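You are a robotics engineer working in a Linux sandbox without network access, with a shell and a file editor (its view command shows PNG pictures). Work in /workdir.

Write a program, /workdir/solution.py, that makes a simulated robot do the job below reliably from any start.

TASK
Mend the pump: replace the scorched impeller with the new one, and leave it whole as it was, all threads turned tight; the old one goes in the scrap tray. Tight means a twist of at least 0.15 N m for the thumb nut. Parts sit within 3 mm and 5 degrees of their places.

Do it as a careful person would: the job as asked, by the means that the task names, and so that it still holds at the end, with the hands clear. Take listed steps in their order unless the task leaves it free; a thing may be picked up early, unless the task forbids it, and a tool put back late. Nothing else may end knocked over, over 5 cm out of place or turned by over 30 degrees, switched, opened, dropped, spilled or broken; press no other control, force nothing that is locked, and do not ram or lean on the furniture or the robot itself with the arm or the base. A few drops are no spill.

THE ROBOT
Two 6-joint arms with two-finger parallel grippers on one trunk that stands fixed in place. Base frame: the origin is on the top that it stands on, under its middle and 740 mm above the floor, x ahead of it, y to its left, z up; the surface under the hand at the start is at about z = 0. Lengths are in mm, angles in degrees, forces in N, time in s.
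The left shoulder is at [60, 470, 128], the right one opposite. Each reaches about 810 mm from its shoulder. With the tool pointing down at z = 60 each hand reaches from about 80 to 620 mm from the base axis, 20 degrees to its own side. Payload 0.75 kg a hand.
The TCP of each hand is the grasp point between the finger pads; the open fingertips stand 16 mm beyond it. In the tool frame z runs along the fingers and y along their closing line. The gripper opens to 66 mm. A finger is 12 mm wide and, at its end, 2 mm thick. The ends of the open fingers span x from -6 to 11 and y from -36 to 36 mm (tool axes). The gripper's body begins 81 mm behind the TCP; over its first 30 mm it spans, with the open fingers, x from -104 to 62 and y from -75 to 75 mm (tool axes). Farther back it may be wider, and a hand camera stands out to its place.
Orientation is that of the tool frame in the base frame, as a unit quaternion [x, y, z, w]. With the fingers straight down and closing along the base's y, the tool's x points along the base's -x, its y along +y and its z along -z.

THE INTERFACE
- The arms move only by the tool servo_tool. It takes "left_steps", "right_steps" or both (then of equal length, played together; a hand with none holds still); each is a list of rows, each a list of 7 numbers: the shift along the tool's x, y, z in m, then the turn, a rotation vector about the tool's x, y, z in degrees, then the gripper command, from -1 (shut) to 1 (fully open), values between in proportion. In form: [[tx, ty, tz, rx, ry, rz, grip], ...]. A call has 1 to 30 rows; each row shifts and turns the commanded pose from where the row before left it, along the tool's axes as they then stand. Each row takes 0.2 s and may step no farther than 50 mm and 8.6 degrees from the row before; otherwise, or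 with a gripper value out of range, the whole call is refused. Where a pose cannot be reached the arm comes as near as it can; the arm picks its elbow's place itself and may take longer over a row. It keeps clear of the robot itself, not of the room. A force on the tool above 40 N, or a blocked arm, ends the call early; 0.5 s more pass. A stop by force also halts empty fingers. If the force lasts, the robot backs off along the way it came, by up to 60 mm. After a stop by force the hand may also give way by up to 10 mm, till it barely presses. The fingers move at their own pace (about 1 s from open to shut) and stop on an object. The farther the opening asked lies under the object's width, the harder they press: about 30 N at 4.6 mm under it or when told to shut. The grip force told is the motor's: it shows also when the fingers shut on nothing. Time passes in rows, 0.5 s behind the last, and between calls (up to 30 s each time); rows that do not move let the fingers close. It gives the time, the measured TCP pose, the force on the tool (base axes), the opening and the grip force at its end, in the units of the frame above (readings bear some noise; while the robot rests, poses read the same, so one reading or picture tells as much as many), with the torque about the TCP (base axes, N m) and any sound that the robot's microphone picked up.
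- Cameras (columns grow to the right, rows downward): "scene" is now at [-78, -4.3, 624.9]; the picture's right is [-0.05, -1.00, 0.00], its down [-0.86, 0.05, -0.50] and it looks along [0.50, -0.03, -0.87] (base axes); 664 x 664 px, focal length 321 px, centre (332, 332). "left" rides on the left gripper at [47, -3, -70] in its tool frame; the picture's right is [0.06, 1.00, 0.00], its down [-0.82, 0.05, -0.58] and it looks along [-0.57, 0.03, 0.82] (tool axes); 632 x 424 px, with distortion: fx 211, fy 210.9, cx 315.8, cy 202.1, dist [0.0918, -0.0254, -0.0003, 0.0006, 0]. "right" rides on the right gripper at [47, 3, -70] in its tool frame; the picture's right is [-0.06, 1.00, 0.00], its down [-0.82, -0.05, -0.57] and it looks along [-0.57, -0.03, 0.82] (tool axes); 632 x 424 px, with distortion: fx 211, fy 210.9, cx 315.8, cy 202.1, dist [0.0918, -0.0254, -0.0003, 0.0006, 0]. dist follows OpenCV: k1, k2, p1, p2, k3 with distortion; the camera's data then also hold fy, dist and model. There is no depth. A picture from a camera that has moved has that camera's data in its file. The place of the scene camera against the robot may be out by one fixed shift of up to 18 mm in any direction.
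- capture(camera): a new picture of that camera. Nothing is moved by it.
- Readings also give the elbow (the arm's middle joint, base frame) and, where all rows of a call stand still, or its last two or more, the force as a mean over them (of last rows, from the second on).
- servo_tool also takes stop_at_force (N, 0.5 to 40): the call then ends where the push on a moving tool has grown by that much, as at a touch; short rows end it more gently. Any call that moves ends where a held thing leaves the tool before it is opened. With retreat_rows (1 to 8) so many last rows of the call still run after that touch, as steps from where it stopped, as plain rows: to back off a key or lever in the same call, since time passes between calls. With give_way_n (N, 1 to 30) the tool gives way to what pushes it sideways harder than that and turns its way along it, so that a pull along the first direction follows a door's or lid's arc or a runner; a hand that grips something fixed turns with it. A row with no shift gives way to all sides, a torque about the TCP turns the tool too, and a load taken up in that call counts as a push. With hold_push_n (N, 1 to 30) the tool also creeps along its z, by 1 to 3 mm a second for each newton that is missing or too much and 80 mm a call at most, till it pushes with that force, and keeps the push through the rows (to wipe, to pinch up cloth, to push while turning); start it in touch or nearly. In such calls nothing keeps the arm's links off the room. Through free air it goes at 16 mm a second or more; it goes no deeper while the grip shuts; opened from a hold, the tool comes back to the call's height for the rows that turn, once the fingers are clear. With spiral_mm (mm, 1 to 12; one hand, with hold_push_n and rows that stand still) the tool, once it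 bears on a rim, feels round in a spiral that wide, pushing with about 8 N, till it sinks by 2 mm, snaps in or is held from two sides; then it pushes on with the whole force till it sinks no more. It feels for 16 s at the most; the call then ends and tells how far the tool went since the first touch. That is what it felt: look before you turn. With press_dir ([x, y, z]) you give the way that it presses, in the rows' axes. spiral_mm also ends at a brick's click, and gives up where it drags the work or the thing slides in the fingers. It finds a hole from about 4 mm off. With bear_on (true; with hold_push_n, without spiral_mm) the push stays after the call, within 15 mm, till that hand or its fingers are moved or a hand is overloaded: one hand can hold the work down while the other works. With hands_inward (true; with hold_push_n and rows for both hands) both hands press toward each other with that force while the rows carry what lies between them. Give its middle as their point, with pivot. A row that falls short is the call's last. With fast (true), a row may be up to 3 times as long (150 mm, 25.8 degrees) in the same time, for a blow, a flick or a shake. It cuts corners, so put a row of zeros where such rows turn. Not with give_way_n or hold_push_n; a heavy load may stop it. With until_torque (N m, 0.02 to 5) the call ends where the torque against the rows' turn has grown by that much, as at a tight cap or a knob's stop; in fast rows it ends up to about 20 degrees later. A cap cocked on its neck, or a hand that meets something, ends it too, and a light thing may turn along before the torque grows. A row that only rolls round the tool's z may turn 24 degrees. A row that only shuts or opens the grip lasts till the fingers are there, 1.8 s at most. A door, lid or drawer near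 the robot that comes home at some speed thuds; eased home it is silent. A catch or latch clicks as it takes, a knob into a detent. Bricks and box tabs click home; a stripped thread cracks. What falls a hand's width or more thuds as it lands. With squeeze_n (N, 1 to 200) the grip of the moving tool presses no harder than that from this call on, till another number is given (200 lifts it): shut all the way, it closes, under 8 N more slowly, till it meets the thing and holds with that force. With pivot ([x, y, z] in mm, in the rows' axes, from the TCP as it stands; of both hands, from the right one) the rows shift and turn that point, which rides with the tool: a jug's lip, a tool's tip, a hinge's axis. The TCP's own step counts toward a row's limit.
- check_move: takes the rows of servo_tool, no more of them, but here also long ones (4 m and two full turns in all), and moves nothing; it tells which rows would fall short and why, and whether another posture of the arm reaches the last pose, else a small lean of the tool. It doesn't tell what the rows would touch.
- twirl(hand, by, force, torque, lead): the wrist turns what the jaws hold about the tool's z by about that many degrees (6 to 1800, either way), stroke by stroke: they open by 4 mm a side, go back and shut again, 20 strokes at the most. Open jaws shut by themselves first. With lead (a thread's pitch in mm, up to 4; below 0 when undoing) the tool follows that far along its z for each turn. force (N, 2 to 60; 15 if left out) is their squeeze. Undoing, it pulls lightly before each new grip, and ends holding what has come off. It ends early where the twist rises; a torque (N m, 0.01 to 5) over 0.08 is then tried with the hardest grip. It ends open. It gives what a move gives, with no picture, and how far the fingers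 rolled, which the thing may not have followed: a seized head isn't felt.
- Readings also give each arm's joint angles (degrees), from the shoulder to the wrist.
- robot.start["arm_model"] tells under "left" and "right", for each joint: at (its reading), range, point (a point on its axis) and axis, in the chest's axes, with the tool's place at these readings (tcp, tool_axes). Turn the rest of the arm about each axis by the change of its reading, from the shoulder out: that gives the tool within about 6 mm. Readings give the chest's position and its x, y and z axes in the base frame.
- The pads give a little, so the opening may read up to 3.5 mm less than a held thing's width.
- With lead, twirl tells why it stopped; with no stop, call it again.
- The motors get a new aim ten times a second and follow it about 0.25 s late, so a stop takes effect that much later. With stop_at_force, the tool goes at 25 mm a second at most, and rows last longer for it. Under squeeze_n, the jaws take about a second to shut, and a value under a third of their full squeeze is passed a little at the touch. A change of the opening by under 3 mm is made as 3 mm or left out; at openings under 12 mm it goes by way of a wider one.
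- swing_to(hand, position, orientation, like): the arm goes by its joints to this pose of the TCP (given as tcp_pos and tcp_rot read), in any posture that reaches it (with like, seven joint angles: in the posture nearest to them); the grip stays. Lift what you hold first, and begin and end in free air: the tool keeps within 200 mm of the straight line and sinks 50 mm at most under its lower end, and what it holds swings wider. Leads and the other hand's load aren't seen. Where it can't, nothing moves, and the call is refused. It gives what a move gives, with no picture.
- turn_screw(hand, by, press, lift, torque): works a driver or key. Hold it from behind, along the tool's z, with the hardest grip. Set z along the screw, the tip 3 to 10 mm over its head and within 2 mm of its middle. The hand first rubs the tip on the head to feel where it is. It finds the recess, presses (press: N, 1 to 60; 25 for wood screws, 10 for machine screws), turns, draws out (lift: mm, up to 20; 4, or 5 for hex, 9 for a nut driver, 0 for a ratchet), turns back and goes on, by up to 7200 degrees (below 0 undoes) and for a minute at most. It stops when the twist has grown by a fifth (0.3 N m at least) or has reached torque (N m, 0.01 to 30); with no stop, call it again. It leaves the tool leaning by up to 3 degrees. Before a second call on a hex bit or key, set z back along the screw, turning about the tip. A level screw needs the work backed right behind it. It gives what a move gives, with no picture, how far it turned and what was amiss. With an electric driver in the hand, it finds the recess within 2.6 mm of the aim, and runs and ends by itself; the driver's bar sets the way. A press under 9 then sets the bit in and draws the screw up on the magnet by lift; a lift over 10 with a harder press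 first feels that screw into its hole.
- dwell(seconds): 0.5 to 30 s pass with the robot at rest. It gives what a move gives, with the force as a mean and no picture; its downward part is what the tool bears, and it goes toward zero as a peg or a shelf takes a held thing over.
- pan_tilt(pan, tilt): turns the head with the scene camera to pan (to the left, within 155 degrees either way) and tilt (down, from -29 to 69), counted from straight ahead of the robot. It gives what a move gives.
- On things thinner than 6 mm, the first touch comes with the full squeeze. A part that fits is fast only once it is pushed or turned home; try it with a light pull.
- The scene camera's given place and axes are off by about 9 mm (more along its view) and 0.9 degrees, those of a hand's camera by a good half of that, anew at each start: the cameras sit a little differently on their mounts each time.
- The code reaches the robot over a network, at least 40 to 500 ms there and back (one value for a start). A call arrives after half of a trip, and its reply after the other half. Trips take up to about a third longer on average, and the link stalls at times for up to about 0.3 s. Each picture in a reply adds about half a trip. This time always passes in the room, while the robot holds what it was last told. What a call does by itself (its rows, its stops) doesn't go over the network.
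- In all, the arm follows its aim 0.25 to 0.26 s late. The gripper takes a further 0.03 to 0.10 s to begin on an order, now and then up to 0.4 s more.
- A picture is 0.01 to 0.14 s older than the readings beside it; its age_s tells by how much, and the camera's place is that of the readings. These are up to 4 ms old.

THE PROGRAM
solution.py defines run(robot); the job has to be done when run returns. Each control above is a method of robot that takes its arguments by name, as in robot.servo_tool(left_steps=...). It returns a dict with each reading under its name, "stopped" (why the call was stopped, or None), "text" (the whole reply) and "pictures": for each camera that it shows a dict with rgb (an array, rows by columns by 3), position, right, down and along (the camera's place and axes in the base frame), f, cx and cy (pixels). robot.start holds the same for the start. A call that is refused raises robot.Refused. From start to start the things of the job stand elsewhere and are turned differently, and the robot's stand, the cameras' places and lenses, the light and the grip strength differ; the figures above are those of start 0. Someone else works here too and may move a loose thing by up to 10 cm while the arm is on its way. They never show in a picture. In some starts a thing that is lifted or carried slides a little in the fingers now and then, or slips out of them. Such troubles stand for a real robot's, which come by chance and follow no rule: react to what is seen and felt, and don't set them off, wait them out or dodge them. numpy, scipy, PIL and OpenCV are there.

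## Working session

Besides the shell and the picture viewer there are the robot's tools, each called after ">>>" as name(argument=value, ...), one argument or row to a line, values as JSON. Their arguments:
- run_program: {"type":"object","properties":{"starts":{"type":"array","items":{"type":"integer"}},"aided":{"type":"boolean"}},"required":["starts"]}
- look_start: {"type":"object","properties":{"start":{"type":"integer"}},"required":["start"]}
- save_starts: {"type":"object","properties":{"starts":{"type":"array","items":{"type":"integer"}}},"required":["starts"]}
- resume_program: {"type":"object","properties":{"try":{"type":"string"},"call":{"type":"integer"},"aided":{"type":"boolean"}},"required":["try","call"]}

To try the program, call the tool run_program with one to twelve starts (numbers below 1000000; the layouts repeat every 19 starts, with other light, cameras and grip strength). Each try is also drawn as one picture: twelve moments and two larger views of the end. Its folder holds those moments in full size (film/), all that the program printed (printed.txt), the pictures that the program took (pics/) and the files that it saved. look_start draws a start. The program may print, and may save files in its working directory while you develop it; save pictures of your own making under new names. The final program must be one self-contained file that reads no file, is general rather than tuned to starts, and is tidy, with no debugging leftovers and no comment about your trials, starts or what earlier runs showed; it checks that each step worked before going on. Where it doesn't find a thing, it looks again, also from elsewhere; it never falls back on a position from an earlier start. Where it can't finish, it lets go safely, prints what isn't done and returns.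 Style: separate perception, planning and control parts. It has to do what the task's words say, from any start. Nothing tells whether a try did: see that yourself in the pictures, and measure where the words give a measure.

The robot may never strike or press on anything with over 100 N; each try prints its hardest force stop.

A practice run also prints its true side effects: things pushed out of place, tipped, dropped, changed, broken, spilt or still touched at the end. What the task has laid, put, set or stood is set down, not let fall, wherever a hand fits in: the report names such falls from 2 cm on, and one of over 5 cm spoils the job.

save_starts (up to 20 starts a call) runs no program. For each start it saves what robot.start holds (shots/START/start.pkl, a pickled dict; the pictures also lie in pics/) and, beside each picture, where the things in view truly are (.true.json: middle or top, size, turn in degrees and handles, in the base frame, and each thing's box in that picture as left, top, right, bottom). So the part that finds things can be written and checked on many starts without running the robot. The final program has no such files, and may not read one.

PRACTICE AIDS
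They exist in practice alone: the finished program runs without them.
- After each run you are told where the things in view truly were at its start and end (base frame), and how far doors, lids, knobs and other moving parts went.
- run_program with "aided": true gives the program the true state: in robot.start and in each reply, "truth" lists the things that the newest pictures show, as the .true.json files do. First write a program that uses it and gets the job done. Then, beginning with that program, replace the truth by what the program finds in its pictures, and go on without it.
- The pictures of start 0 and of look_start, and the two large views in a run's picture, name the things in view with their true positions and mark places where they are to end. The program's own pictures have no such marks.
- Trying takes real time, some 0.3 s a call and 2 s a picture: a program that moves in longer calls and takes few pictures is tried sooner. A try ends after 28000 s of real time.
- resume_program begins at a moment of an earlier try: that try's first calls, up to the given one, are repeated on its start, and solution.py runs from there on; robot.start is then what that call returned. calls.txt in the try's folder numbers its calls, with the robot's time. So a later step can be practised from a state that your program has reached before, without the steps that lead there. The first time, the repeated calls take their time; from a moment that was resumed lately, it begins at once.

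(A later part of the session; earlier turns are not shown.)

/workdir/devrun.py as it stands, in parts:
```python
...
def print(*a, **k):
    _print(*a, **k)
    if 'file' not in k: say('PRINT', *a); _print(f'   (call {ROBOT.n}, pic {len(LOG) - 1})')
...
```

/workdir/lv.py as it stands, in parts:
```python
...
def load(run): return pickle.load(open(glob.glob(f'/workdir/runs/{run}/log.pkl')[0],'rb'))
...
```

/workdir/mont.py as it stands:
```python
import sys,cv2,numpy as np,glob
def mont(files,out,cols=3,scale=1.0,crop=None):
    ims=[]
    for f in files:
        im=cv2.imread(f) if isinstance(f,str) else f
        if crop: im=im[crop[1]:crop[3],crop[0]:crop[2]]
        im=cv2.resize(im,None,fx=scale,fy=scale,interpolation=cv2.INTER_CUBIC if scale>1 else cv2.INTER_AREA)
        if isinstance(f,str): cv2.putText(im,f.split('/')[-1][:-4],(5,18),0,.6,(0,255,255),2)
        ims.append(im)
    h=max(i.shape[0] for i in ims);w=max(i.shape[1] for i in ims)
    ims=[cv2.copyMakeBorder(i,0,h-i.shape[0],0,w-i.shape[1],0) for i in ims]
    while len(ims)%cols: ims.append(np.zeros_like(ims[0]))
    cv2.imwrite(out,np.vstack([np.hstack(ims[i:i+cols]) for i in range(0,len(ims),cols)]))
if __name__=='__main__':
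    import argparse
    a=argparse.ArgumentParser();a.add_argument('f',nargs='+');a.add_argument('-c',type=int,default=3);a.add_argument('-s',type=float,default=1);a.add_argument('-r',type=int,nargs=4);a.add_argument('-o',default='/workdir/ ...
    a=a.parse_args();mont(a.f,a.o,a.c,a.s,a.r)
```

```bash
cd /workdir && grep -h "REPLY" runs/060_start117/trace.txt | grep -i "reach" | cut -c1-500; grep -B8 "stopped: out of reach" runs/060_start117/trace.txt | cut -c1-200; for s in 115 118; do echo "=== $s"; n=$(grep -n "INJECT" runs/060_start$s/trace.txt | tail -1 | cut -d: -f1); tail -n +$n runs/060_start$s/trace.txt | grep -v "ENGAGE\|REST\|pump " | cut -c1-130 | head -90; done
```

```text
[161 t388 p47] ENGAGE
[161 t388 p47] REST
[162 t405 p47]   roll 1 (0, 32) True twist -0.03 r tip [322.09 -57.74 200.57] F[-1.4 -1.8 -0.9] gap 31.9
[163 t408 p47]   follow 12 r tip [324.59 -57.6   71.48] F[1.2 1.4 0.8] gap 31.9 err [ 2.5  -0.43  0.98] j [58. 29. 75. -1. 75.  1.]
[164 t408 p48]     track thumb nut 0.88 60 [ 0.03  0.04 -0.11  0.13 -0.09 -0.  ]
[164 t408 p48]     find thumb nut 0.88 60 [295.34 -73.86  25.31   0.06  -0.15  67.37]
[164 t408 p48] ENGAGE
[164 t408 p48] REST
[165 t435 p48] PRINT the right arm was stopped: out of reach; trying again
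=== 115
[152 t380 p46] INJECT ('over', 2, -24, -29) [ 247.05 -105.51  158.51]
[153 t381 p46]   roll 1 (0, 26.8) True twist -0.02 r tip [ 246.9  -106.17  162.91] F[1.1 2.7 0. ] gap 26.9
[154 t383 p46]   follow 2 r tip [ 263.24 -124.46  174.69] F[ 0.  -0.5 -2.2] gap 26.9 err [-0.69  1.2  -0.81] j [58.  7. 88.  3. 83
[155 t384 p46] PRINT the thumb nut slipped out of the fingers; trying again
[155 t384 p46] RECOVER
[157 t387 p46]   roll 1 (0, 26.8) True twist 0.0 r tip [ 263.18 -124.14  176.39] F[1.3 2.  0.4] gap 26.9
[158 t390 p46]   follow 12 r tip [ 262.51 -123.73  221.11] F[-1.3 -3.6 -2.9] gap 26.9 err [-0.61  0.38 -0.28] j [58.  7. 80.  4. 9
[158 t390 p46] PICK_UP
[159 t393 p46]   roll 1 (0, 32) True twist -0.02 r tip [ 262.56 -123.79  221.81] F[-0.3  0.2 -0.5] gap 31.9
[160 t397 p46]   follow 15 r tip [ 263.53 -123.32  160.2 ] F[-1.1 -1.8  0.1] gap 31.9 err [-0.35  0.56  0.96] j [  58.    7.   91.
[161 t397 p47]     track thumb nut 0.93 67 [-0.1   0.08 -0.04  0.42  0.39 -0.02]
[161 t397 p47]     find thumb nut 0.93 67 [ 252.45 -119.71  110.34    0.46    0.34   11.96]
[161 t397 p47] SEARCH
[162 t404 p47]   follow 24 r tip [ 266.99 -389.36  229.81] F[-0.1  0.  -1.8] gap 31.9 err [-3.23  0.29 -0.2 ] j [ 17. -26. 112.   
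[164 t409 p48]   follow 16 r tip [  73.82 -179.07   89.31] F[-0.8 -2.6 -0.8] gap 31.9 err [ 1.77 -0.48 -2.09] j [ 86.  -9. 124.   
[165 t409 p49]     track thumb nut 0 0 [0. 0. 0. 0. 0. 0.]
[166 t413 p49]   follow 11 r tip [ 262.7  -124.22  150.1 ] F[-1.9 -2.4 -2.2] gap 31.9 err [-1.1  -0.19 -1.14] j [58.  8. 92.  3. 7
[167 t413 p50]     track thumb nut 0.87 61 [ 0.04  0.15 -0.09  0.62 -0.07 -0.01]
[167 t413 p50]     find thumb nut 0.87 61 [ 253.05 -119.29  109.37    0.62   -0.1     6.  ]
[168 t415 p50]   follow 1 r tip [ 254.14 -120.01  145.6 ] F[2.3 3.6 0.4] gap 31.9 err [ 1.42 -0.05  1.36] j [60.  8. 93.  3. 77. 1
[169 t415 p51]     track thumb nut 0.88 63 [ 0.03  0.09 -0.08  0.29 -0.11 -0.02]
[169 t415 p51]     find thumb nut 0.88 63 [ 253.07 -119.6   109.96    0.28   -0.14   11.95]
[170 t418 p51]   follow 4 r tip [294.79 -76.64 156.95] F[-2.3 -3.  -1.8] gap 31.9 err [-1.24 -1.45 -2.29] j [58. 19. 74.  3. 85. 1
[171 t418 p52]     track thumb nut 1.0 43 [ 0.03  0.01 -0.01  0.04 -0.16 -0.  ]
[171 t418 p52]     find thumb nut 1.0 43 [ 252.88 -119.8   111.63    0.03   -0.16    5.99]
[171 t418 p52]     colour 0.91
[172 t420 p52]   follow 3 r tip [320.77 -75.84 159.68] F[-3.2 -3.8 -2. ] gap 31.9 err [-0.3   0.9   0.44] j [55. 22. 69.  3. 87. 1
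[173 t420 p53]     find thumb nut 0.81 35 [ 266.31 -122.69  133.81  -65.04   71.33   65.62]
[173 t420 p53]     colour 0.0
[174 t424 p53]   follow 5 r tip [251.09 -32.7  157.48] F[-1.8 -4.7 -1.1] gap 31.9 err [-1.93  0.2  -1.76] j [65. 23. 69.  3. 86. 2
[175 t424 p54]     track thumb nut 0.9 45 [ 0.01  0.04  0.03  0.16 -0.15 -0.  ]
[175 t424 p54]     find thumb nut 0.9 45 [ 252.94 -119.99  110.65    0.16   -0.15   -0.01]
[176 t427 p54]   follow 6 r tip [174.62 -71.74 126.66] F[0.3 3.4 1.4] gap 31.9 err [-1.45  1.84 -0.58] j [73. 11. 93.  3. 74. 32.]
[177 t427 p55]     track thumb nut 0.86 38 [-0.38  0.07  0.31 -0.02  0.26  0.01]
[177 t427 p55]     find thumb nut 0.86 38 [ 250.13 -121.06  112.39   -0.01    0.26    6.  ]
[177 t427 p55]     colour 0.6
[178 t431 p55]   follow 10 r tip [ 292.95 -224.66   94.72] F[ 2.9  2.9 -0.3] gap 31.9 err [-1.15  0.38  3.32] j [ 44.  -1. 114.   
[179 t431 p56]     find thumb nut 1.0 11 [ 251.6  -123.    122.61    9.68   88.59   -9.89]
[180 t434 p56]   follow 6 r tip [ 174.93 -223.52   93.45] F[1.2 2.8 0.5] gap 31.9 err [ 0.73 -0.11  2.05] j [ 63. -13. 128.   3.  
[181 t434 p57]     track thumb nut 0 0 [0. 0. 0. 0. 0. 0.]
[182 t439 p57]   follow 15 r tip [417.19 -80.01  88.94] F[-3.8 -3.9 -1.2] gap 31.9 err [ 1.27 -3.2  -2.46] j [46. 37. 58.  4. 84. 
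[183 t439 p58]     find thumb nut 0 0 
[184 t442 p58]   follow 8 r tip [ 415.24 -224.17   93.76] F[4.3 1.9 0.4] gap 31.9 err [1.35 2.47 2.36] j [33. 17. 90.  4. 73. 36.]
[185 t442 p59]     find thumb nut 0 0 
[186 t447 p59]   follow 13 r tip [ 269.26 -388.44  232.38] F[ 0.   0.4 -1.7] gap 31.9 err [-0.92  1.3   2.38] j [ 18. -26. 111.   
[187 t448 p59]   roll 1 (0, 14) True twist -0.02 l tip [263.65 392.42 234.42] F[-0.4  0.2  0.7] gap 13.4
[189 t450 p60]   roll 1 (0, 40) True twist 0.02 l tip [263.65 392.42 234.51] F[ 0.5  0.7 -0.2] gap 39.6
[191 t453 p61]   roll 1 (0, 66.0) True twist 0.04 l tip [263.55 392.4  234.51] F[-0.1  0.9 -0.6] gap 65.5
[192 t453 p62] fingers 0.99 [ 0.82 -2.08  2.61  0.67  0.4   0.05]
[193 t459 p62]   follow 21 l tip [272.53 -15.54 185.02] F[-2.7  5.6 -3.5] gap 65.5 err [-0.78  0.8  -1.22] j [ 67.  42.  31.  -1. 
[195 t462 p63]   follow 7 l tip [298.36  71.76  90.44] F[ 2.8 -3.6  0.2] gap 65.5 err [ 0.3  -3.08 -0.96] j [57. 25. 78.  2. 79. 5
[196 t462 p64]     track thumb nut 0 0 [0. 0. 0. 0. 0. 0.]
[197 t465 p64]   follow 7 l tip [179.67  76.73  91.55] F[ 1.5 -4.7  0.5] gap 65.5 err [1.51 0.33 0.14] j [71. 14. 95.  2. 73. 71.]
[198 t465 p65]     track thumb nut 0 0 [0. 0. 0. 0. 0. 0.]
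[199 t470 p65]   follow 12 l tip [416.65  72.19  91.76] F[-4.7  4.5 -1.4] gap 65.5 err [-1.2  -0.99  0.36] j [46. 42. 48.  2. 93. 
[200 t470 p66]     track thumb nut 0 0 [0. 0. 0. 0. 0. 0.]
[201 t475 p66]   follow 19 l tip [265.79 389.81 227.38] F[-0.1 -1.3 -0.6] gap 65.5 err [-4.35  0.11 -2.62] j [ 18. -23. 110.   1. 
[202 t478 p66]   follow 8 r tip [ 294.28 -374.7    92.94] F[-1.7 -0.9  0. ] gap 31.9 err [2.27 0.4  1.54] j [ 19. -15. 129.   4.  
[203 t478 p67]     track thumb nut 0 0 [0. 0. 0. 0. 0. 0.]
[204 t481 p67]   follow 7 r tip [ 172.29 -374.16   91.42] F[1.4 1.8 0.4] gap 31.9 err [-0.05 -0.8   0.02] j [ 36. -40. 147.   4.  
[205 t481 p68]     track thumb nut 0 0 [0. 0. 0. 0. 0. 0.]
[206 t486 p68]   follow 13 r tip [ 409.2  -374.86   87.82] F[-3.  -0.4 -1.3] gap 31.9 err [-2.64  1.85 -3.58] j [ 13.   6. 107.   
[207 t486 p69]     track thumb nut 0 0 [0. 0. 0. 0. 0. 0.]
[208 t489 p69]   follow 10 r tip [ 269.06 -391.14  231.54] F[ 0.8 -0.6 -1.6] gap 31.9 err [-1.05 -1.22  1.54] j [ 17. -25. 111.   
[209 t493 p69]   follow 11 l tip [300.76 225.69  91.64] F[-2.8  2.2 -0.6] gap 65.5 err [0.8  0.92 0.24] j [ 43.   4. 109.   2.  70
[210 t493 p70]     track thumb nut 0 0 [0. 0. 0. 0. 0. 0.]
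[211 t496 p70]   follow 7 l tip [180.89 226.14  91.89] F[ 1.6 -3.   0.3] gap 65.5 err [ 0.74 -0.15  0.48] j [ 60. -10. 125.   2.  
[212 t496 p71]     track thumb nut 0.42 5 [ 2.64  0.79 -0.44 -0.88  0.74  0.  ]
[213 t500 p71]   follow 12 l tip [416.96 221.68  91.07] F[-3.5  2.2 -0.8] gap 65.5 err [-2.93 -1.48 -0.34] j [33. 20. 85.  1. 78. 
[214 t500 p72]     track thumb nut 0 0 [0. 0. 0. 0. 0. 0.]
[214 t500 p72] PRINT GIVING UP the thumb nut is not found
[214 t500 p72] Traceback (most recent call last):
  File "solution.py", line 2279, in run
    repair.attempt(*step[1:], tries=TRIES)
    ~~~~~~~~~~~~~~^^^^^^^^^^^^^^^^^^^^^^^^
  File "solution.py", line 2304, in attempt
    return _attempt(self, step, *a, **k)
  File "solution.py", line 1911, in attempt
    return step(*arguments)
  File "solution.py", line 1994, in take_off_nut
    self.put_aside(nut)
    ~~~~~~~~~~~~~~^^^^^
  File "solution.py", line 1937, in put_aside
    self.park(self.fetch(thing, [self.worker]))
              ~~~~~~~~~~^^^^^^^^^^^^^^^^^^^^^^
  File "solution.py", line 1753, in fetch
    hand = next((h for h in self.hands if h.load is thing), None) or self.pick_up(thing, hands[0])
                                                                     ~~~~~~~~~~~~^^^^^^^^^^^^^^^^^
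  File "solution.py", line 2199, in w
    r = g(*a, **k)
=== 118
[158 t406 p46] INJECT ('over', 2, -11, 47) [265.25  69.26 152.76]
[159 t407 p46] REPLY None ['heard: thud']
[159 t407 p46]   roll 1 (0, 26.1) True twist -0.02 l tip [265.58  69.47 158.64] F[-2.2  4.   0.1] gap 26.0
[160 t408 p46]   follow 2 l tip [263.29  94.48 169.26] F[ 2.7 -3.7 -0.4] gap 26.0 err [-0.22 -0.06 -2.37] j [ 60.  14.  80.   4.  
[161 t410 p46] PRINT the thumb nut slipped out of the fingers; trying again
[161 t410 p46] RECOVER
[163 t413 p46]   roll 1 (0, 26.1) True twist 0.01 l tip [263.27  96.24 169.17] F[ 0.7 -0.1 -0.4] gap 26.0
[164 t416 p46]   follow 12 l tip [262.86  95.88 214.55] F[-2.8  2.9 -1.4] gap 26.0 err [-0.4  -0.39  0.38] j [ 60.  14.  72.   4. 
[164 t416 p46] PICK_UP
[165 t429 p46]   roll 1 (0, 32) True twist 0.01 l tip [263.83  95.45 214.68] F[-0.2  0.7 -0.5] gap 31.9
[166 t432 p46]   follow 12 l tip [261.81 111.51  54.84] F[ 0.7 -0.4  1.2] gap 31.9 err [-1.48  0.49  1.48] j [ 50.   5. 123.  41. 
[167 t432 p47]     track thumb nut 0.3 21 [-1.13 -2.29 -0.1   0.33  0.08  0.02]
[167 t432 p47]     find thumb nut 0.3 21 [ 240.25   78.61   10.07   -0.01    0.47 -154.92]
[167 t432 p47] SEARCH
[168 t438 p47]   follow 17 l tip [269.71 391.3  230.58] F[ 1.1 -1.5 -0.8] gap 31.9 err [-0.45  1.61  0.57] j [ 18. -25. 111.   4. 
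[170 t443 p48]   follow 16 l tip [262.34  96.69 138.74] F[-2.1  3.8 -2. ] gap 31.9 err [-1.16  0.93 -2.26] j [60. 13. 86.  3. 80. 
[171 t443 p49]     find thumb nut 0.6 49 [232.05  76.68  16.59 -73.42  82.17  68.17]
[171 t443 p49]     colour 0.0
[172 t446 p49]   follow 3 l tip [254.13  65.63 142.86] F[-1.1  3.3 -1.5] gap 31.9 err [-1.77 -0.3  -0.38] j [63. 18. 79.  3. 82. 1
[173 t446 p50]     find thumb nut 0.61 50 [236.35 105.19   2.63  71.93  61.25 -62.24]
[173 t446 p50]     colour 0.0
[174 t449 p50]   follow 4 l tip [297.84  20.99 157.61] F[-3.3  4.2 -1.1] gap 31.9 err [-0.17 -0.82 -1.63] j [61. 32. 54.  4. 94. 1
[175 t449 p51]     find thumb nut 0.77 71 [ 160.24 -338.08   15.65   13.73   87.89   -5.97]
[175 t449 p51]     colour 0.0
[175 t449 p51]     track thumb nut 0.69 36 [-0.03 -0.02  0.16 -0.    0.17 -0.  ]
[175 t449 p51]     find thumb nut 0.69 36 [255.04  73.01  32.96   0.02   0.17  11.95]
[175 t449 p51]     colour 0.0
[176 t454 p51]   follow 10 l tip [300.26 169.87  91.62] F[ 2.1 -2.4  0. ] gap 31.9 err [ 1.6  -1.88  0.22] j [ 49.   9. 102.   4. 
[177 t454 p52]     find thumb nut 0.66 37 [ 281.93   80.55   33.69  129.09   -7.21 -121.73]
[177 t454 p52]     colour 0.0
[178 t458 p52]   follow 9 l tip [322.41  21.   158.89] F[-3.2  3.4 -2.3] gap 31.9 err [-1.43 -1.14 -0.35] j [58. 35. 47.  4. 97. 1
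[179 t458 p53]     find thumb nut 0.77 53 [ 159.25 -338.77   14.72   12.63   88.56  -12.67]
[179 t458 p53]     colour 0.0
[179 t458 p53]     find thumb nut 0 0 
[180 t462 p53]   follow 8 l tip [178.51  21.73 123.17] F[ 1.6 -4.6  1.5] gap 31.9 err [ 0.44 -0.77 -4.07] j [74. 21. 78.  3. 80. 2
[181 t462 p54]     find thumb nut 0.57 47 [243.73  95.82  10.21 -61.42  60.83  74.51]
[181 t462 p54]     colour 0.0
[182 t466 p54]   follow 9 l tip [178.85 171.74  92.42] F[ 1.  -3.1 -0.1] gap 31.9 err [-0.01 -0.54  1.02] j [ 66.  -3. 117.   4.  
[183 t466 p55]     track thumb nut 0.41 30 [-1.36  1.85  2.69  0.13  0.   -0.  ]
[183 t466 p55]     find thumb nut 0.41 30 [233.28  84.15   5.56   0.13  -0.01  12.  ]
[184 t471 p55]   follow 14 l tip [270.13 390.36 226.97] F[-1.7  0.4 -1.7] gap 31.9 err [ 0.16  0.6  -3.03] j [ 17. -24. 111.   4. 
[185 t473 p55]   roll 1 (0, 14) True twist -0.02 r tip [ 264.41 -391.85  233.73] F[-0.5  0.2 -1.4] gap 13.7
[187 t475 p56]   roll 1 (0, 40) True twist 0.05 r tip [ 264.51 -391.76  233.73] F[-0.4 -0.4  0.6] gap 39.7
[189 t477 p57]   roll 1 (0, 66.0) True twist -0.02 r tip [ 264.42 -391.66  233.73] F[ 0.6 -0.1  0.5] gap 65.7
[190 t477 p58] fingers 1.0 [-7.43 -0.21 -2.45 -0.42 -0.42 -0.12]
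[191 t484 p58]   follow 21 r tip [275.92  21.9  181.43] F[-2.7 -5.  -2.1] gap 65.7 err [-0.03 -0.15 -4.82] j [ 67.  47.  22.  -1. 
[193 t487 p59]   follow 4 r tip [254.78 -23.08 151.91] F[ 1.9  4.1 -0.1] gap 65.7 err [-0.6  -1.73 -7.33] j [66. 29. 61. -2. 95. 6
[194 t487 p60]     find thumb nut 0.56 49 [ 316.31 -368.45   25.87  -11.76   84.18   12.84]
[194 t487 p60]     colour 0.0
[194 t487 p60]     find thumb nut 0.7 58 [ 285.4   105.14   38.38 -110.75   29.12  110.71]
[194 t487 p60]     colour 0.0
[195 t494 p60]   follow 21 r tip [ 268.8  -389.76  232.89] F[ 0.6  0.9 -1.3] gap 65.7 err [-1.43 -0.03  2.88] j [ 20. -25. 111.  -
[196 t500 p60]   follow 22 l tip [416.09  19.93  90.15] F[-3.3  4.  -1.5] gap 31.9 err [-1.77 -1.29 -1.25] j [ 50.  56.  23.   4. 
[197 t500 p61]     find thumb nut 0 0 
[198 t503 p61]   follow 8 l tip [415.94 169.88  89.36] F[ 3.6 -2.3 -0.2] gap 31.9 err [-2.72 -1.21 -2.04] j [38. 24. 80.  4. 77. -
[199 t503 p62]     track thumb nut 0.53 16 [ 0.19  0.18  0.19  0.08 -0.15  0.02]
[199 t503 p62]     find thumb nut 0.53 16 [261.56  89.23  12.25   0.07  -0.16  12.03]
[200 t509 p62]   follow 15 l tip [269.38 390.71 230.71] F[ 0.7  0.8 -1.8] gap 31.9 err [-0.88  1.    0.7 ] j [ 17. -25. 111.   4. 
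[201 t513 p62]   follow 15 r tip [ 298.03 -128.21   92.28] F[-2.1 -2.6 -0.5] gap 65.7 err [ 0.84 -0.01  0.88] j [54. 15. 93. -2. 7
[202 t513 p63]     find thumb nut 0 0 
[203 t518 p63]   follow 15 r tip [ 267.87 -389.95  233.05] F[ 0.3  0.1 -1.9] gap 65.7 err [-2.29 -0.13  3.05] j [ 21. -25. 111.  -
[204 t521 p63]   follow 8 l tip [297.79 321.54  92.91] F[-2.6  1.  -0.6] gap 31.9 err [-1.72 -0.11  1.51] j [ 29.  -9. 124.   4.  
[205 t521 p64]     find thumb nut 0 0 
[206 t524 p64]   follow 8 l tip [269.17 390.54 230.69] F[ 0.4 -0.4 -1.3] gap 31.9 err [-1.07  0.73  0.69] j [ 18. -25. 111.   4.  
[207 t529 p64]   follow 16 r tip [ 177.15 -127.47   90.68] F[-0.3 -2.6 -0.9] gap 65.7 err [-0.16  0.3  -0.72] j [ 70.   6. 107.  -
[208 t529 p65]     find thumb nut 0.87 27 [ 234.43   95.59    3.9  -119.67   21.2   113.86]
[208 t529 p65]     colour 0.0
[209 t534 p65]   follow 16 r tip [ 269.97 -390.77  230.29] F[ 0.5  0.  -1.7] gap 65.7 err [-0.16 -0.93  0.29] j [ 20. -24. 111.  -
[210 t537 p65]   follow 9 l tip [179.93 322.52  93.12] F[ 2.1 -1.3  0.1] gap 31.9 err [0.19 0.32 1.71] j [ 47. -29. 140.   4.  68.
[211 t537 p66]     find thumb nut 0 0 
[212 t541 p66]   follow 9 l tip [270.   390.79 226.86] F[-3.  -0.2 -2.3] gap 31.9 err [ 0.12  0.81 -3.14] j [ 18. -24. 111.   3.  
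[213 t546 p66]   follow 17 r tip [ 415.4  -127.84   88.48] F[-4.1 -3.  -0.8] gap 65.7 err [-1.74  1.06 -2.92] j [43. 31. 69. -3. 8
[214 t546 p67]     find thumb nut 0 0 
[215 t551 p67]   follow 17 r tip [ 268.73 -391.2   230.99] F[ 0.5  0.6 -1.7] gap 65.7 err [-1.38 -1.33  0.99] j [ 20. -25. 111.  -
[216 t554 p67]   follow 11 l tip [418.96 318.08  88.84] F[-2.7  1.8 -0.8] gap 31.9 err [-0.42 -3.01 -2.56] j [21. 11. 99.  4. 72. 
[217 t554 p68]     find thumb nut 0 0 
[218 t559 p68]   follow 11 l tip [269.77 391.44 230.78] F[-0.2 -0.1 -1.2] gap 31.9 err [-0.37  1.52  0.78] j [ 18. -25. 110.   3. 
[219 t562 p68]   follow 10 r tip [ 296.21 -276.29   89.95] F[-1.9 -2.2 -0.2] gap 65.7 err [-0.2   2.01 -1.45] j [ 39.  -4. 118.  -
[220 t562 p69]     track thumb nut 0 0 [0. 0. 0. 0. 0. 0.]
[221 t565 p69]   follow 6 r tip [ 178.35 -278.1    92.89] F[ 1.9  2.1 -0.3] gap 65.7 err [ 1.81 -0.5   1.49] j [ 57. -19. 134.  -3
[222 t565 p70]     track thumb nut 0 0 [0. 0. 0. 0. 0. 0.]
[223 t570 p70]   follow 12 r tip [ 415.1  -277.1    89.96] F[-2.9 -2.2 -1. ] gap 65.7 err [-1.18  1.83 -1.44] j [28. 14. 95. -3. 7
[224 t570 p71]     track thumb nut 0 0 [0. 0. 0. 0. 0. 0.]
[224 t570 p71] PRINT GIVING UP the thumb nut is not found
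[224 t570 p71] Traceback (most recent call last):
  File "solution.py", line 2279, in run
    repair.attempt(*step[1:], tries=TRIES)
    ~~~~~~~~~~~~~~^^^^^^^^^^^^^^^^^^^^^^^^
  File "solution.py", line 2304, in attempt
    return _attempt(self, step, *a, **k)
```

```bash
cd /workdir && python lv.py 060_start120 80 83 85 -c 3 -s 3 -r 220 60 420 260 -n; cp v/a.png v/b.png; python lv.py 060_start115 48 49 -c 2 -s 1; cp v/a.png v/c.png; python lv.py 060_start111 49 50 54 -c 3 -s 1; python - <<'E'
import json,glob
for s in (0,5,13):
    for t in json.load(open(glob.glob(f'/workdir/shots/{s}/**/*scene*.true.json',recursive=True)[0])):
        if isinstance(t,dict) and ('leaflet' in t['name'] or 'board' in t['name']): print(s,t)
E
```

```text
(no output)
```

View /workdir/v/b.png

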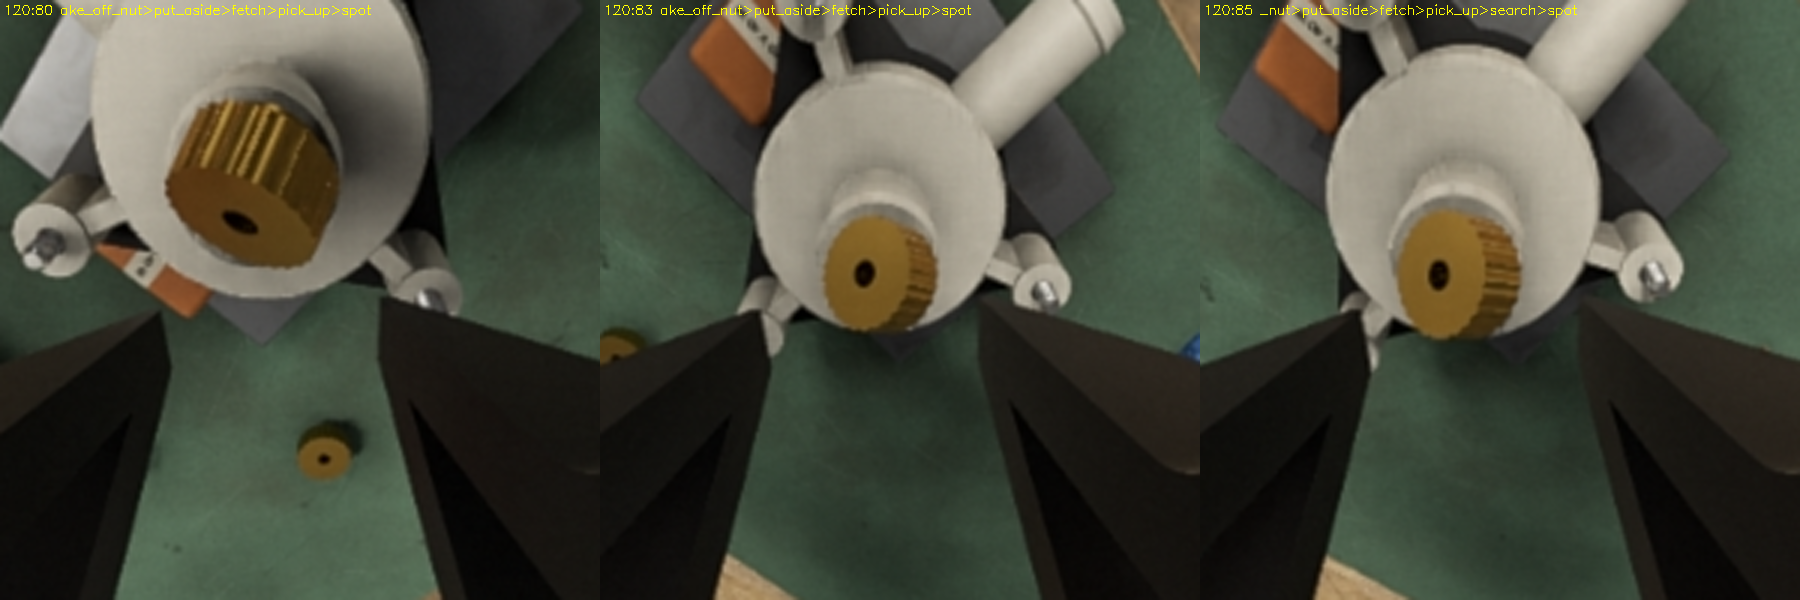

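View /workdir/v/c.png

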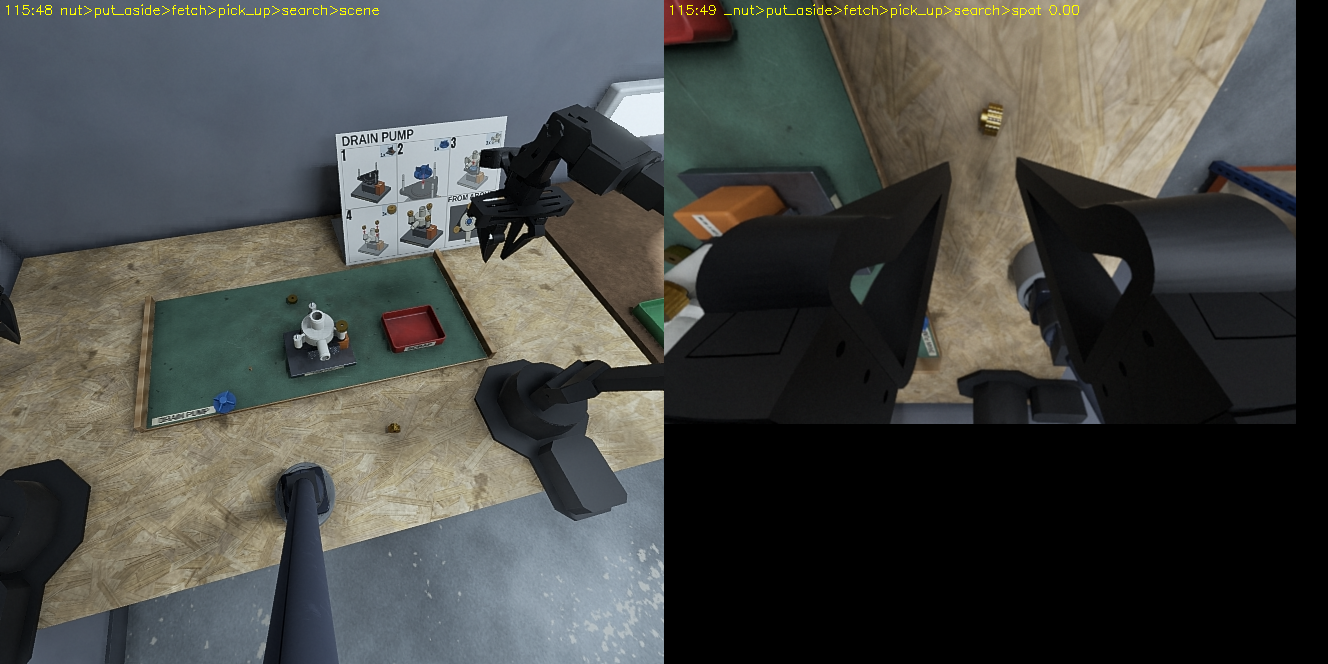

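View /workdir/v/a.png

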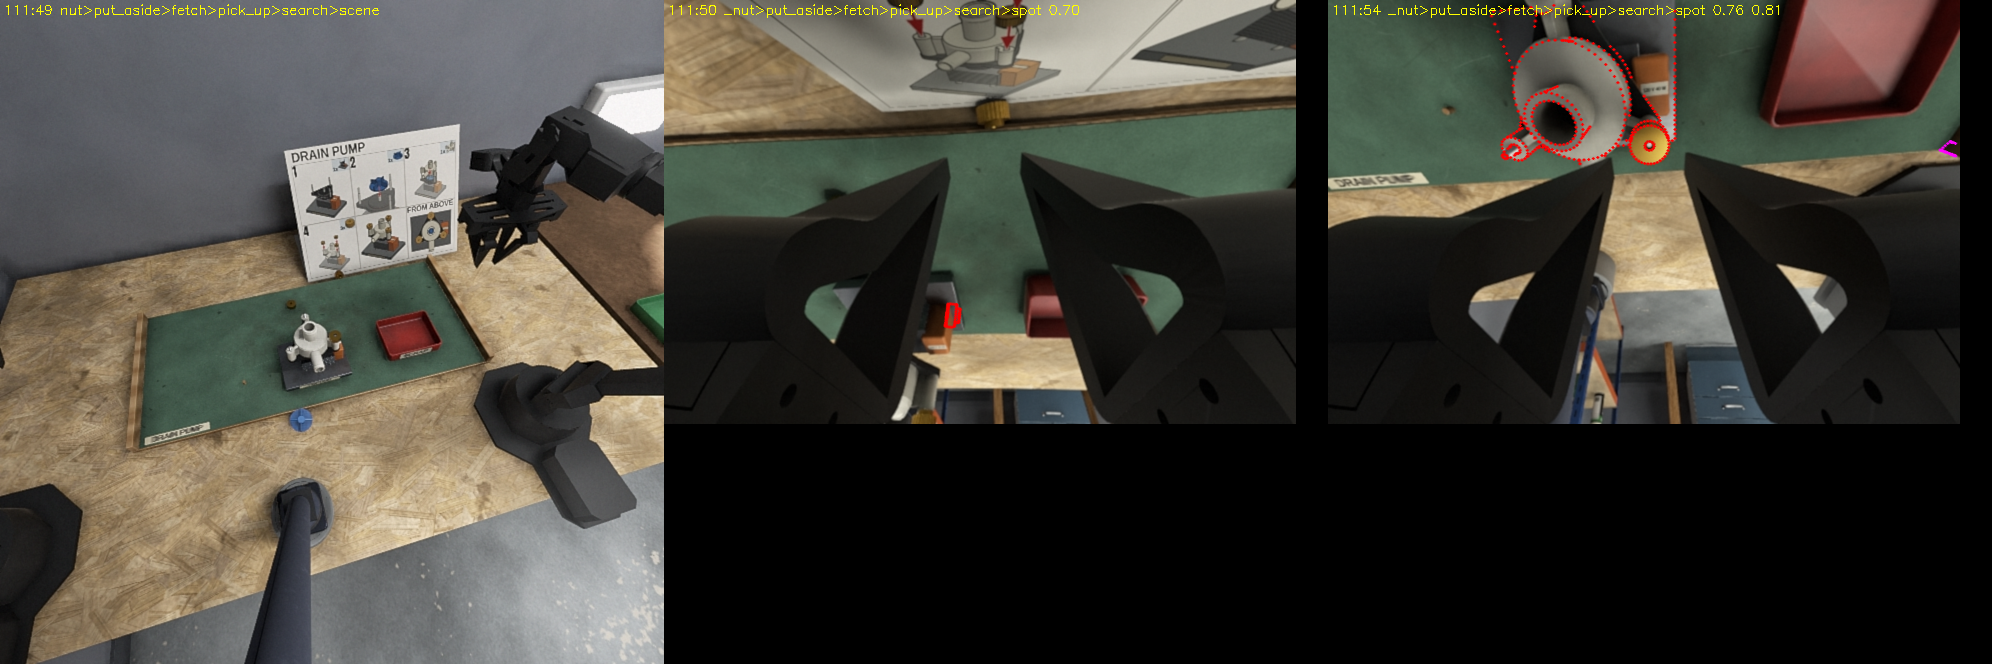

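```bash
cd /workdir && ls shots/5 shots/5/pics; f=$(ls shots/5/pics/*scene*true.json); head -c 2500 $f; echo; python - <<'E'
import lv
for s in (111,112,115,116,118,120):
    L=lv.load(f'060_start{s}')
    for t in L[0]['truth']:
        if 'leaflet' in t['name'] or 'board' in t['name']: print(s,{k:v for k,v in t.items() if k not in('box',)})
E
python lv.py 060_start111 50 -c 1 -s 4 -r 200 40 460 180 -n
```

```text
shots/5:
pics
start.pkl

shots/5/pics:
000_left.json
000_left.png
000_left.true.json
000_right.json
000_right.png
000_right.true.json
000_scene.json
000_scene.png
000_scene.true.json
{"time_s": 0.0, "things": [{"name": "pump housing", "centre": [273.0, 20.0, 113.0], "size": [101.0, 123.0, 56.0], "yaw": -90.0, "tilt": 0, "foot_top_z": [85.0, 141.0], "box": [278, 309, 322, 354]}, {"name": "new impeller", "centre": [246.0, 152.0, 20.0], "size": [44.0, 44.0, 17.0], "yaw": -61.0, "tilt": 0, "foot_top_z": [11.0, 28.0], "box": [243, 353, 261, 369]}, {"name": "thumb nut", "centre": [327.0, 20.0, 118.0], "size": [23.0, 22.0, 14.0], "yaw": -90.0, "tilt": 0, "foot_top_z": [111.0, 125.0], "box": [293, 301, 303, 311]}, {"name": "thumb nut", "centre": [259.0, 64.0, 118.0], "size": [23.0, 22.0, 14.0], "yaw": -90.0, "tilt": 0, "foot_top_z": [111.0, 125.0], "box": [274, 326, 285, 337]}, {"name": "thumb nut", "centre": [259.0, -23.0, 118.0], "size": [23.0, 22.0, 14.0], "yaw": -90.0, "tilt": 0, "foot_top_z": [111.0, 125.0], "box": [313, 322, 323, 333]}, {"name": "scorched impeller", "centre": [279.0, 20.0, 98.0], "size": [44.0, 44.0, 17.0], "yaw": -90.0, "tilt": 0, "foot_top_z": [89.0, 106.0]}, {"name": "pump scrap", "top": [281.0, -195.0, 15.0], "size": [114.0, 89.0], "yaw": -90.0}, {"name": "pump motor", "centre": [280.0, 20.0, 67.0], "size": [140.0, 112.0, 112.0], "yaw": -90.0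, "tilt": 0, "foot_top_z": [11.0, 123.0], "box": [276, 304, 331, 366]}, {"name": "scrap tray", "centre": [281.0, -195.0, 25.0], "size": [120.0, 95.0, 28.0], "yaw": -90.0, "tilt": 0, "foot_top_z": [11.0, 39.0], "box": [358, 315, 410, 353]}, {"name": "pump job board", "centre": [341.0, 20.0, 17.0], "size": [740.0, 320.0, 33.0], "yaw": -90.0, "tilt": 0, "foot_top_z": [0.0, 33.0], "box": [145, 268, 453, 397]}, {"name": "pump leaflet", "centre": [617.0, -271.0, 133.0], "size": [420.0, 193.0, 265.0], "yaw": -89.0, "tilt": 0, "foot_top_z": [0.0, 265.0], "box": [317, 156, 469, 278]}]}
111 {'name': 'pump leaflet', 'centre': [613.0, -329.0, 133.0], 'size': [420.0, 193.0, 265.0], 'yaw': -89.0, 'tilt': 0, 'foot_top_z': [0.0, 265.0]}
111 {'name': 'pump job board', 'centre': [341.0, -80.0, 17.0], 'size': [740.0, 320.0, 33.0], 'yaw': -90.0, 'tilt': 0, 'foot_top_z': [0.0, 33.0]}
112 {'name': 'pump leaflet', 'centre': [613.0, -238.0, 133.0], 'size': [420.0, 193.0, 265.0], 'yaw': -91.0, 'tilt': 0, 'foot_top_z': [0.0, 265.0]}
112 {'name': 'pump job board', 'centre': [341.0, 20.0, 17.0], 'size': [740.0, 320.0, 33.0], 'yaw': -90.0, 'tilt': 0, 'foot_top_z': [0.0, 33.0]}
115 {'name': 'pump leaflet', 'centre': [615.0, -415.0, 133.0], 'size': [420.0, 193.0, 265.0], 'yaw': -90.0, 'tilt': 0, 'foot_top_z': [0.0, 265.0]}
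115 {'name': 'pump job board', 'centre': [341.0, -80.0, 17.0], 'size': [740.0, 320.0, 33.0], 'yaw': -90.0, 'tilt': 0, 'foot_top_z': [0.0, 33.0]}
116 {'name': 'pump job board', 'centre': [341.0, -130.0, 17.0], 'size': [740.0, 320.0, 33.0], 'yaw': -90.0, 'tilt': 0, 'foot_top_z': [0.0, 33.0]}
116 {'name': 'pump leaflet', 'centre': [611.0, -400.0, 133.0], 'size': [420.0, 193.0, 265.0], 'yaw': -90.0, 'tilt': 0, 'foot_top_z': [0.0, 265.0]}
118 {'name': 'pump leaflet', 'centre': [611.0, -250.0, 133.0], 'size': [420.0, 193.0, 265.0], 'yaw': -90.0, 'tilt': 0, 'foot_top_z': [0.0, 265.0]}
120 {'name': 'pump job board', 'centre': [341.0, -130.0, 17.0], 'size': [740.0, 320.0, 33.0], 'yaw': -90.0, 'tilt': 0, 'foot_top_z': [0.0, 33.0]}
120 {'name': 'pump leaflet', 'centre': [617.0, -405.0, 133.0], 'size': [420.0, 193.0, 265.0], 'yaw': -90.0, 'tilt': 0, 'foot_top_z': [0.0, 265.0]}
```

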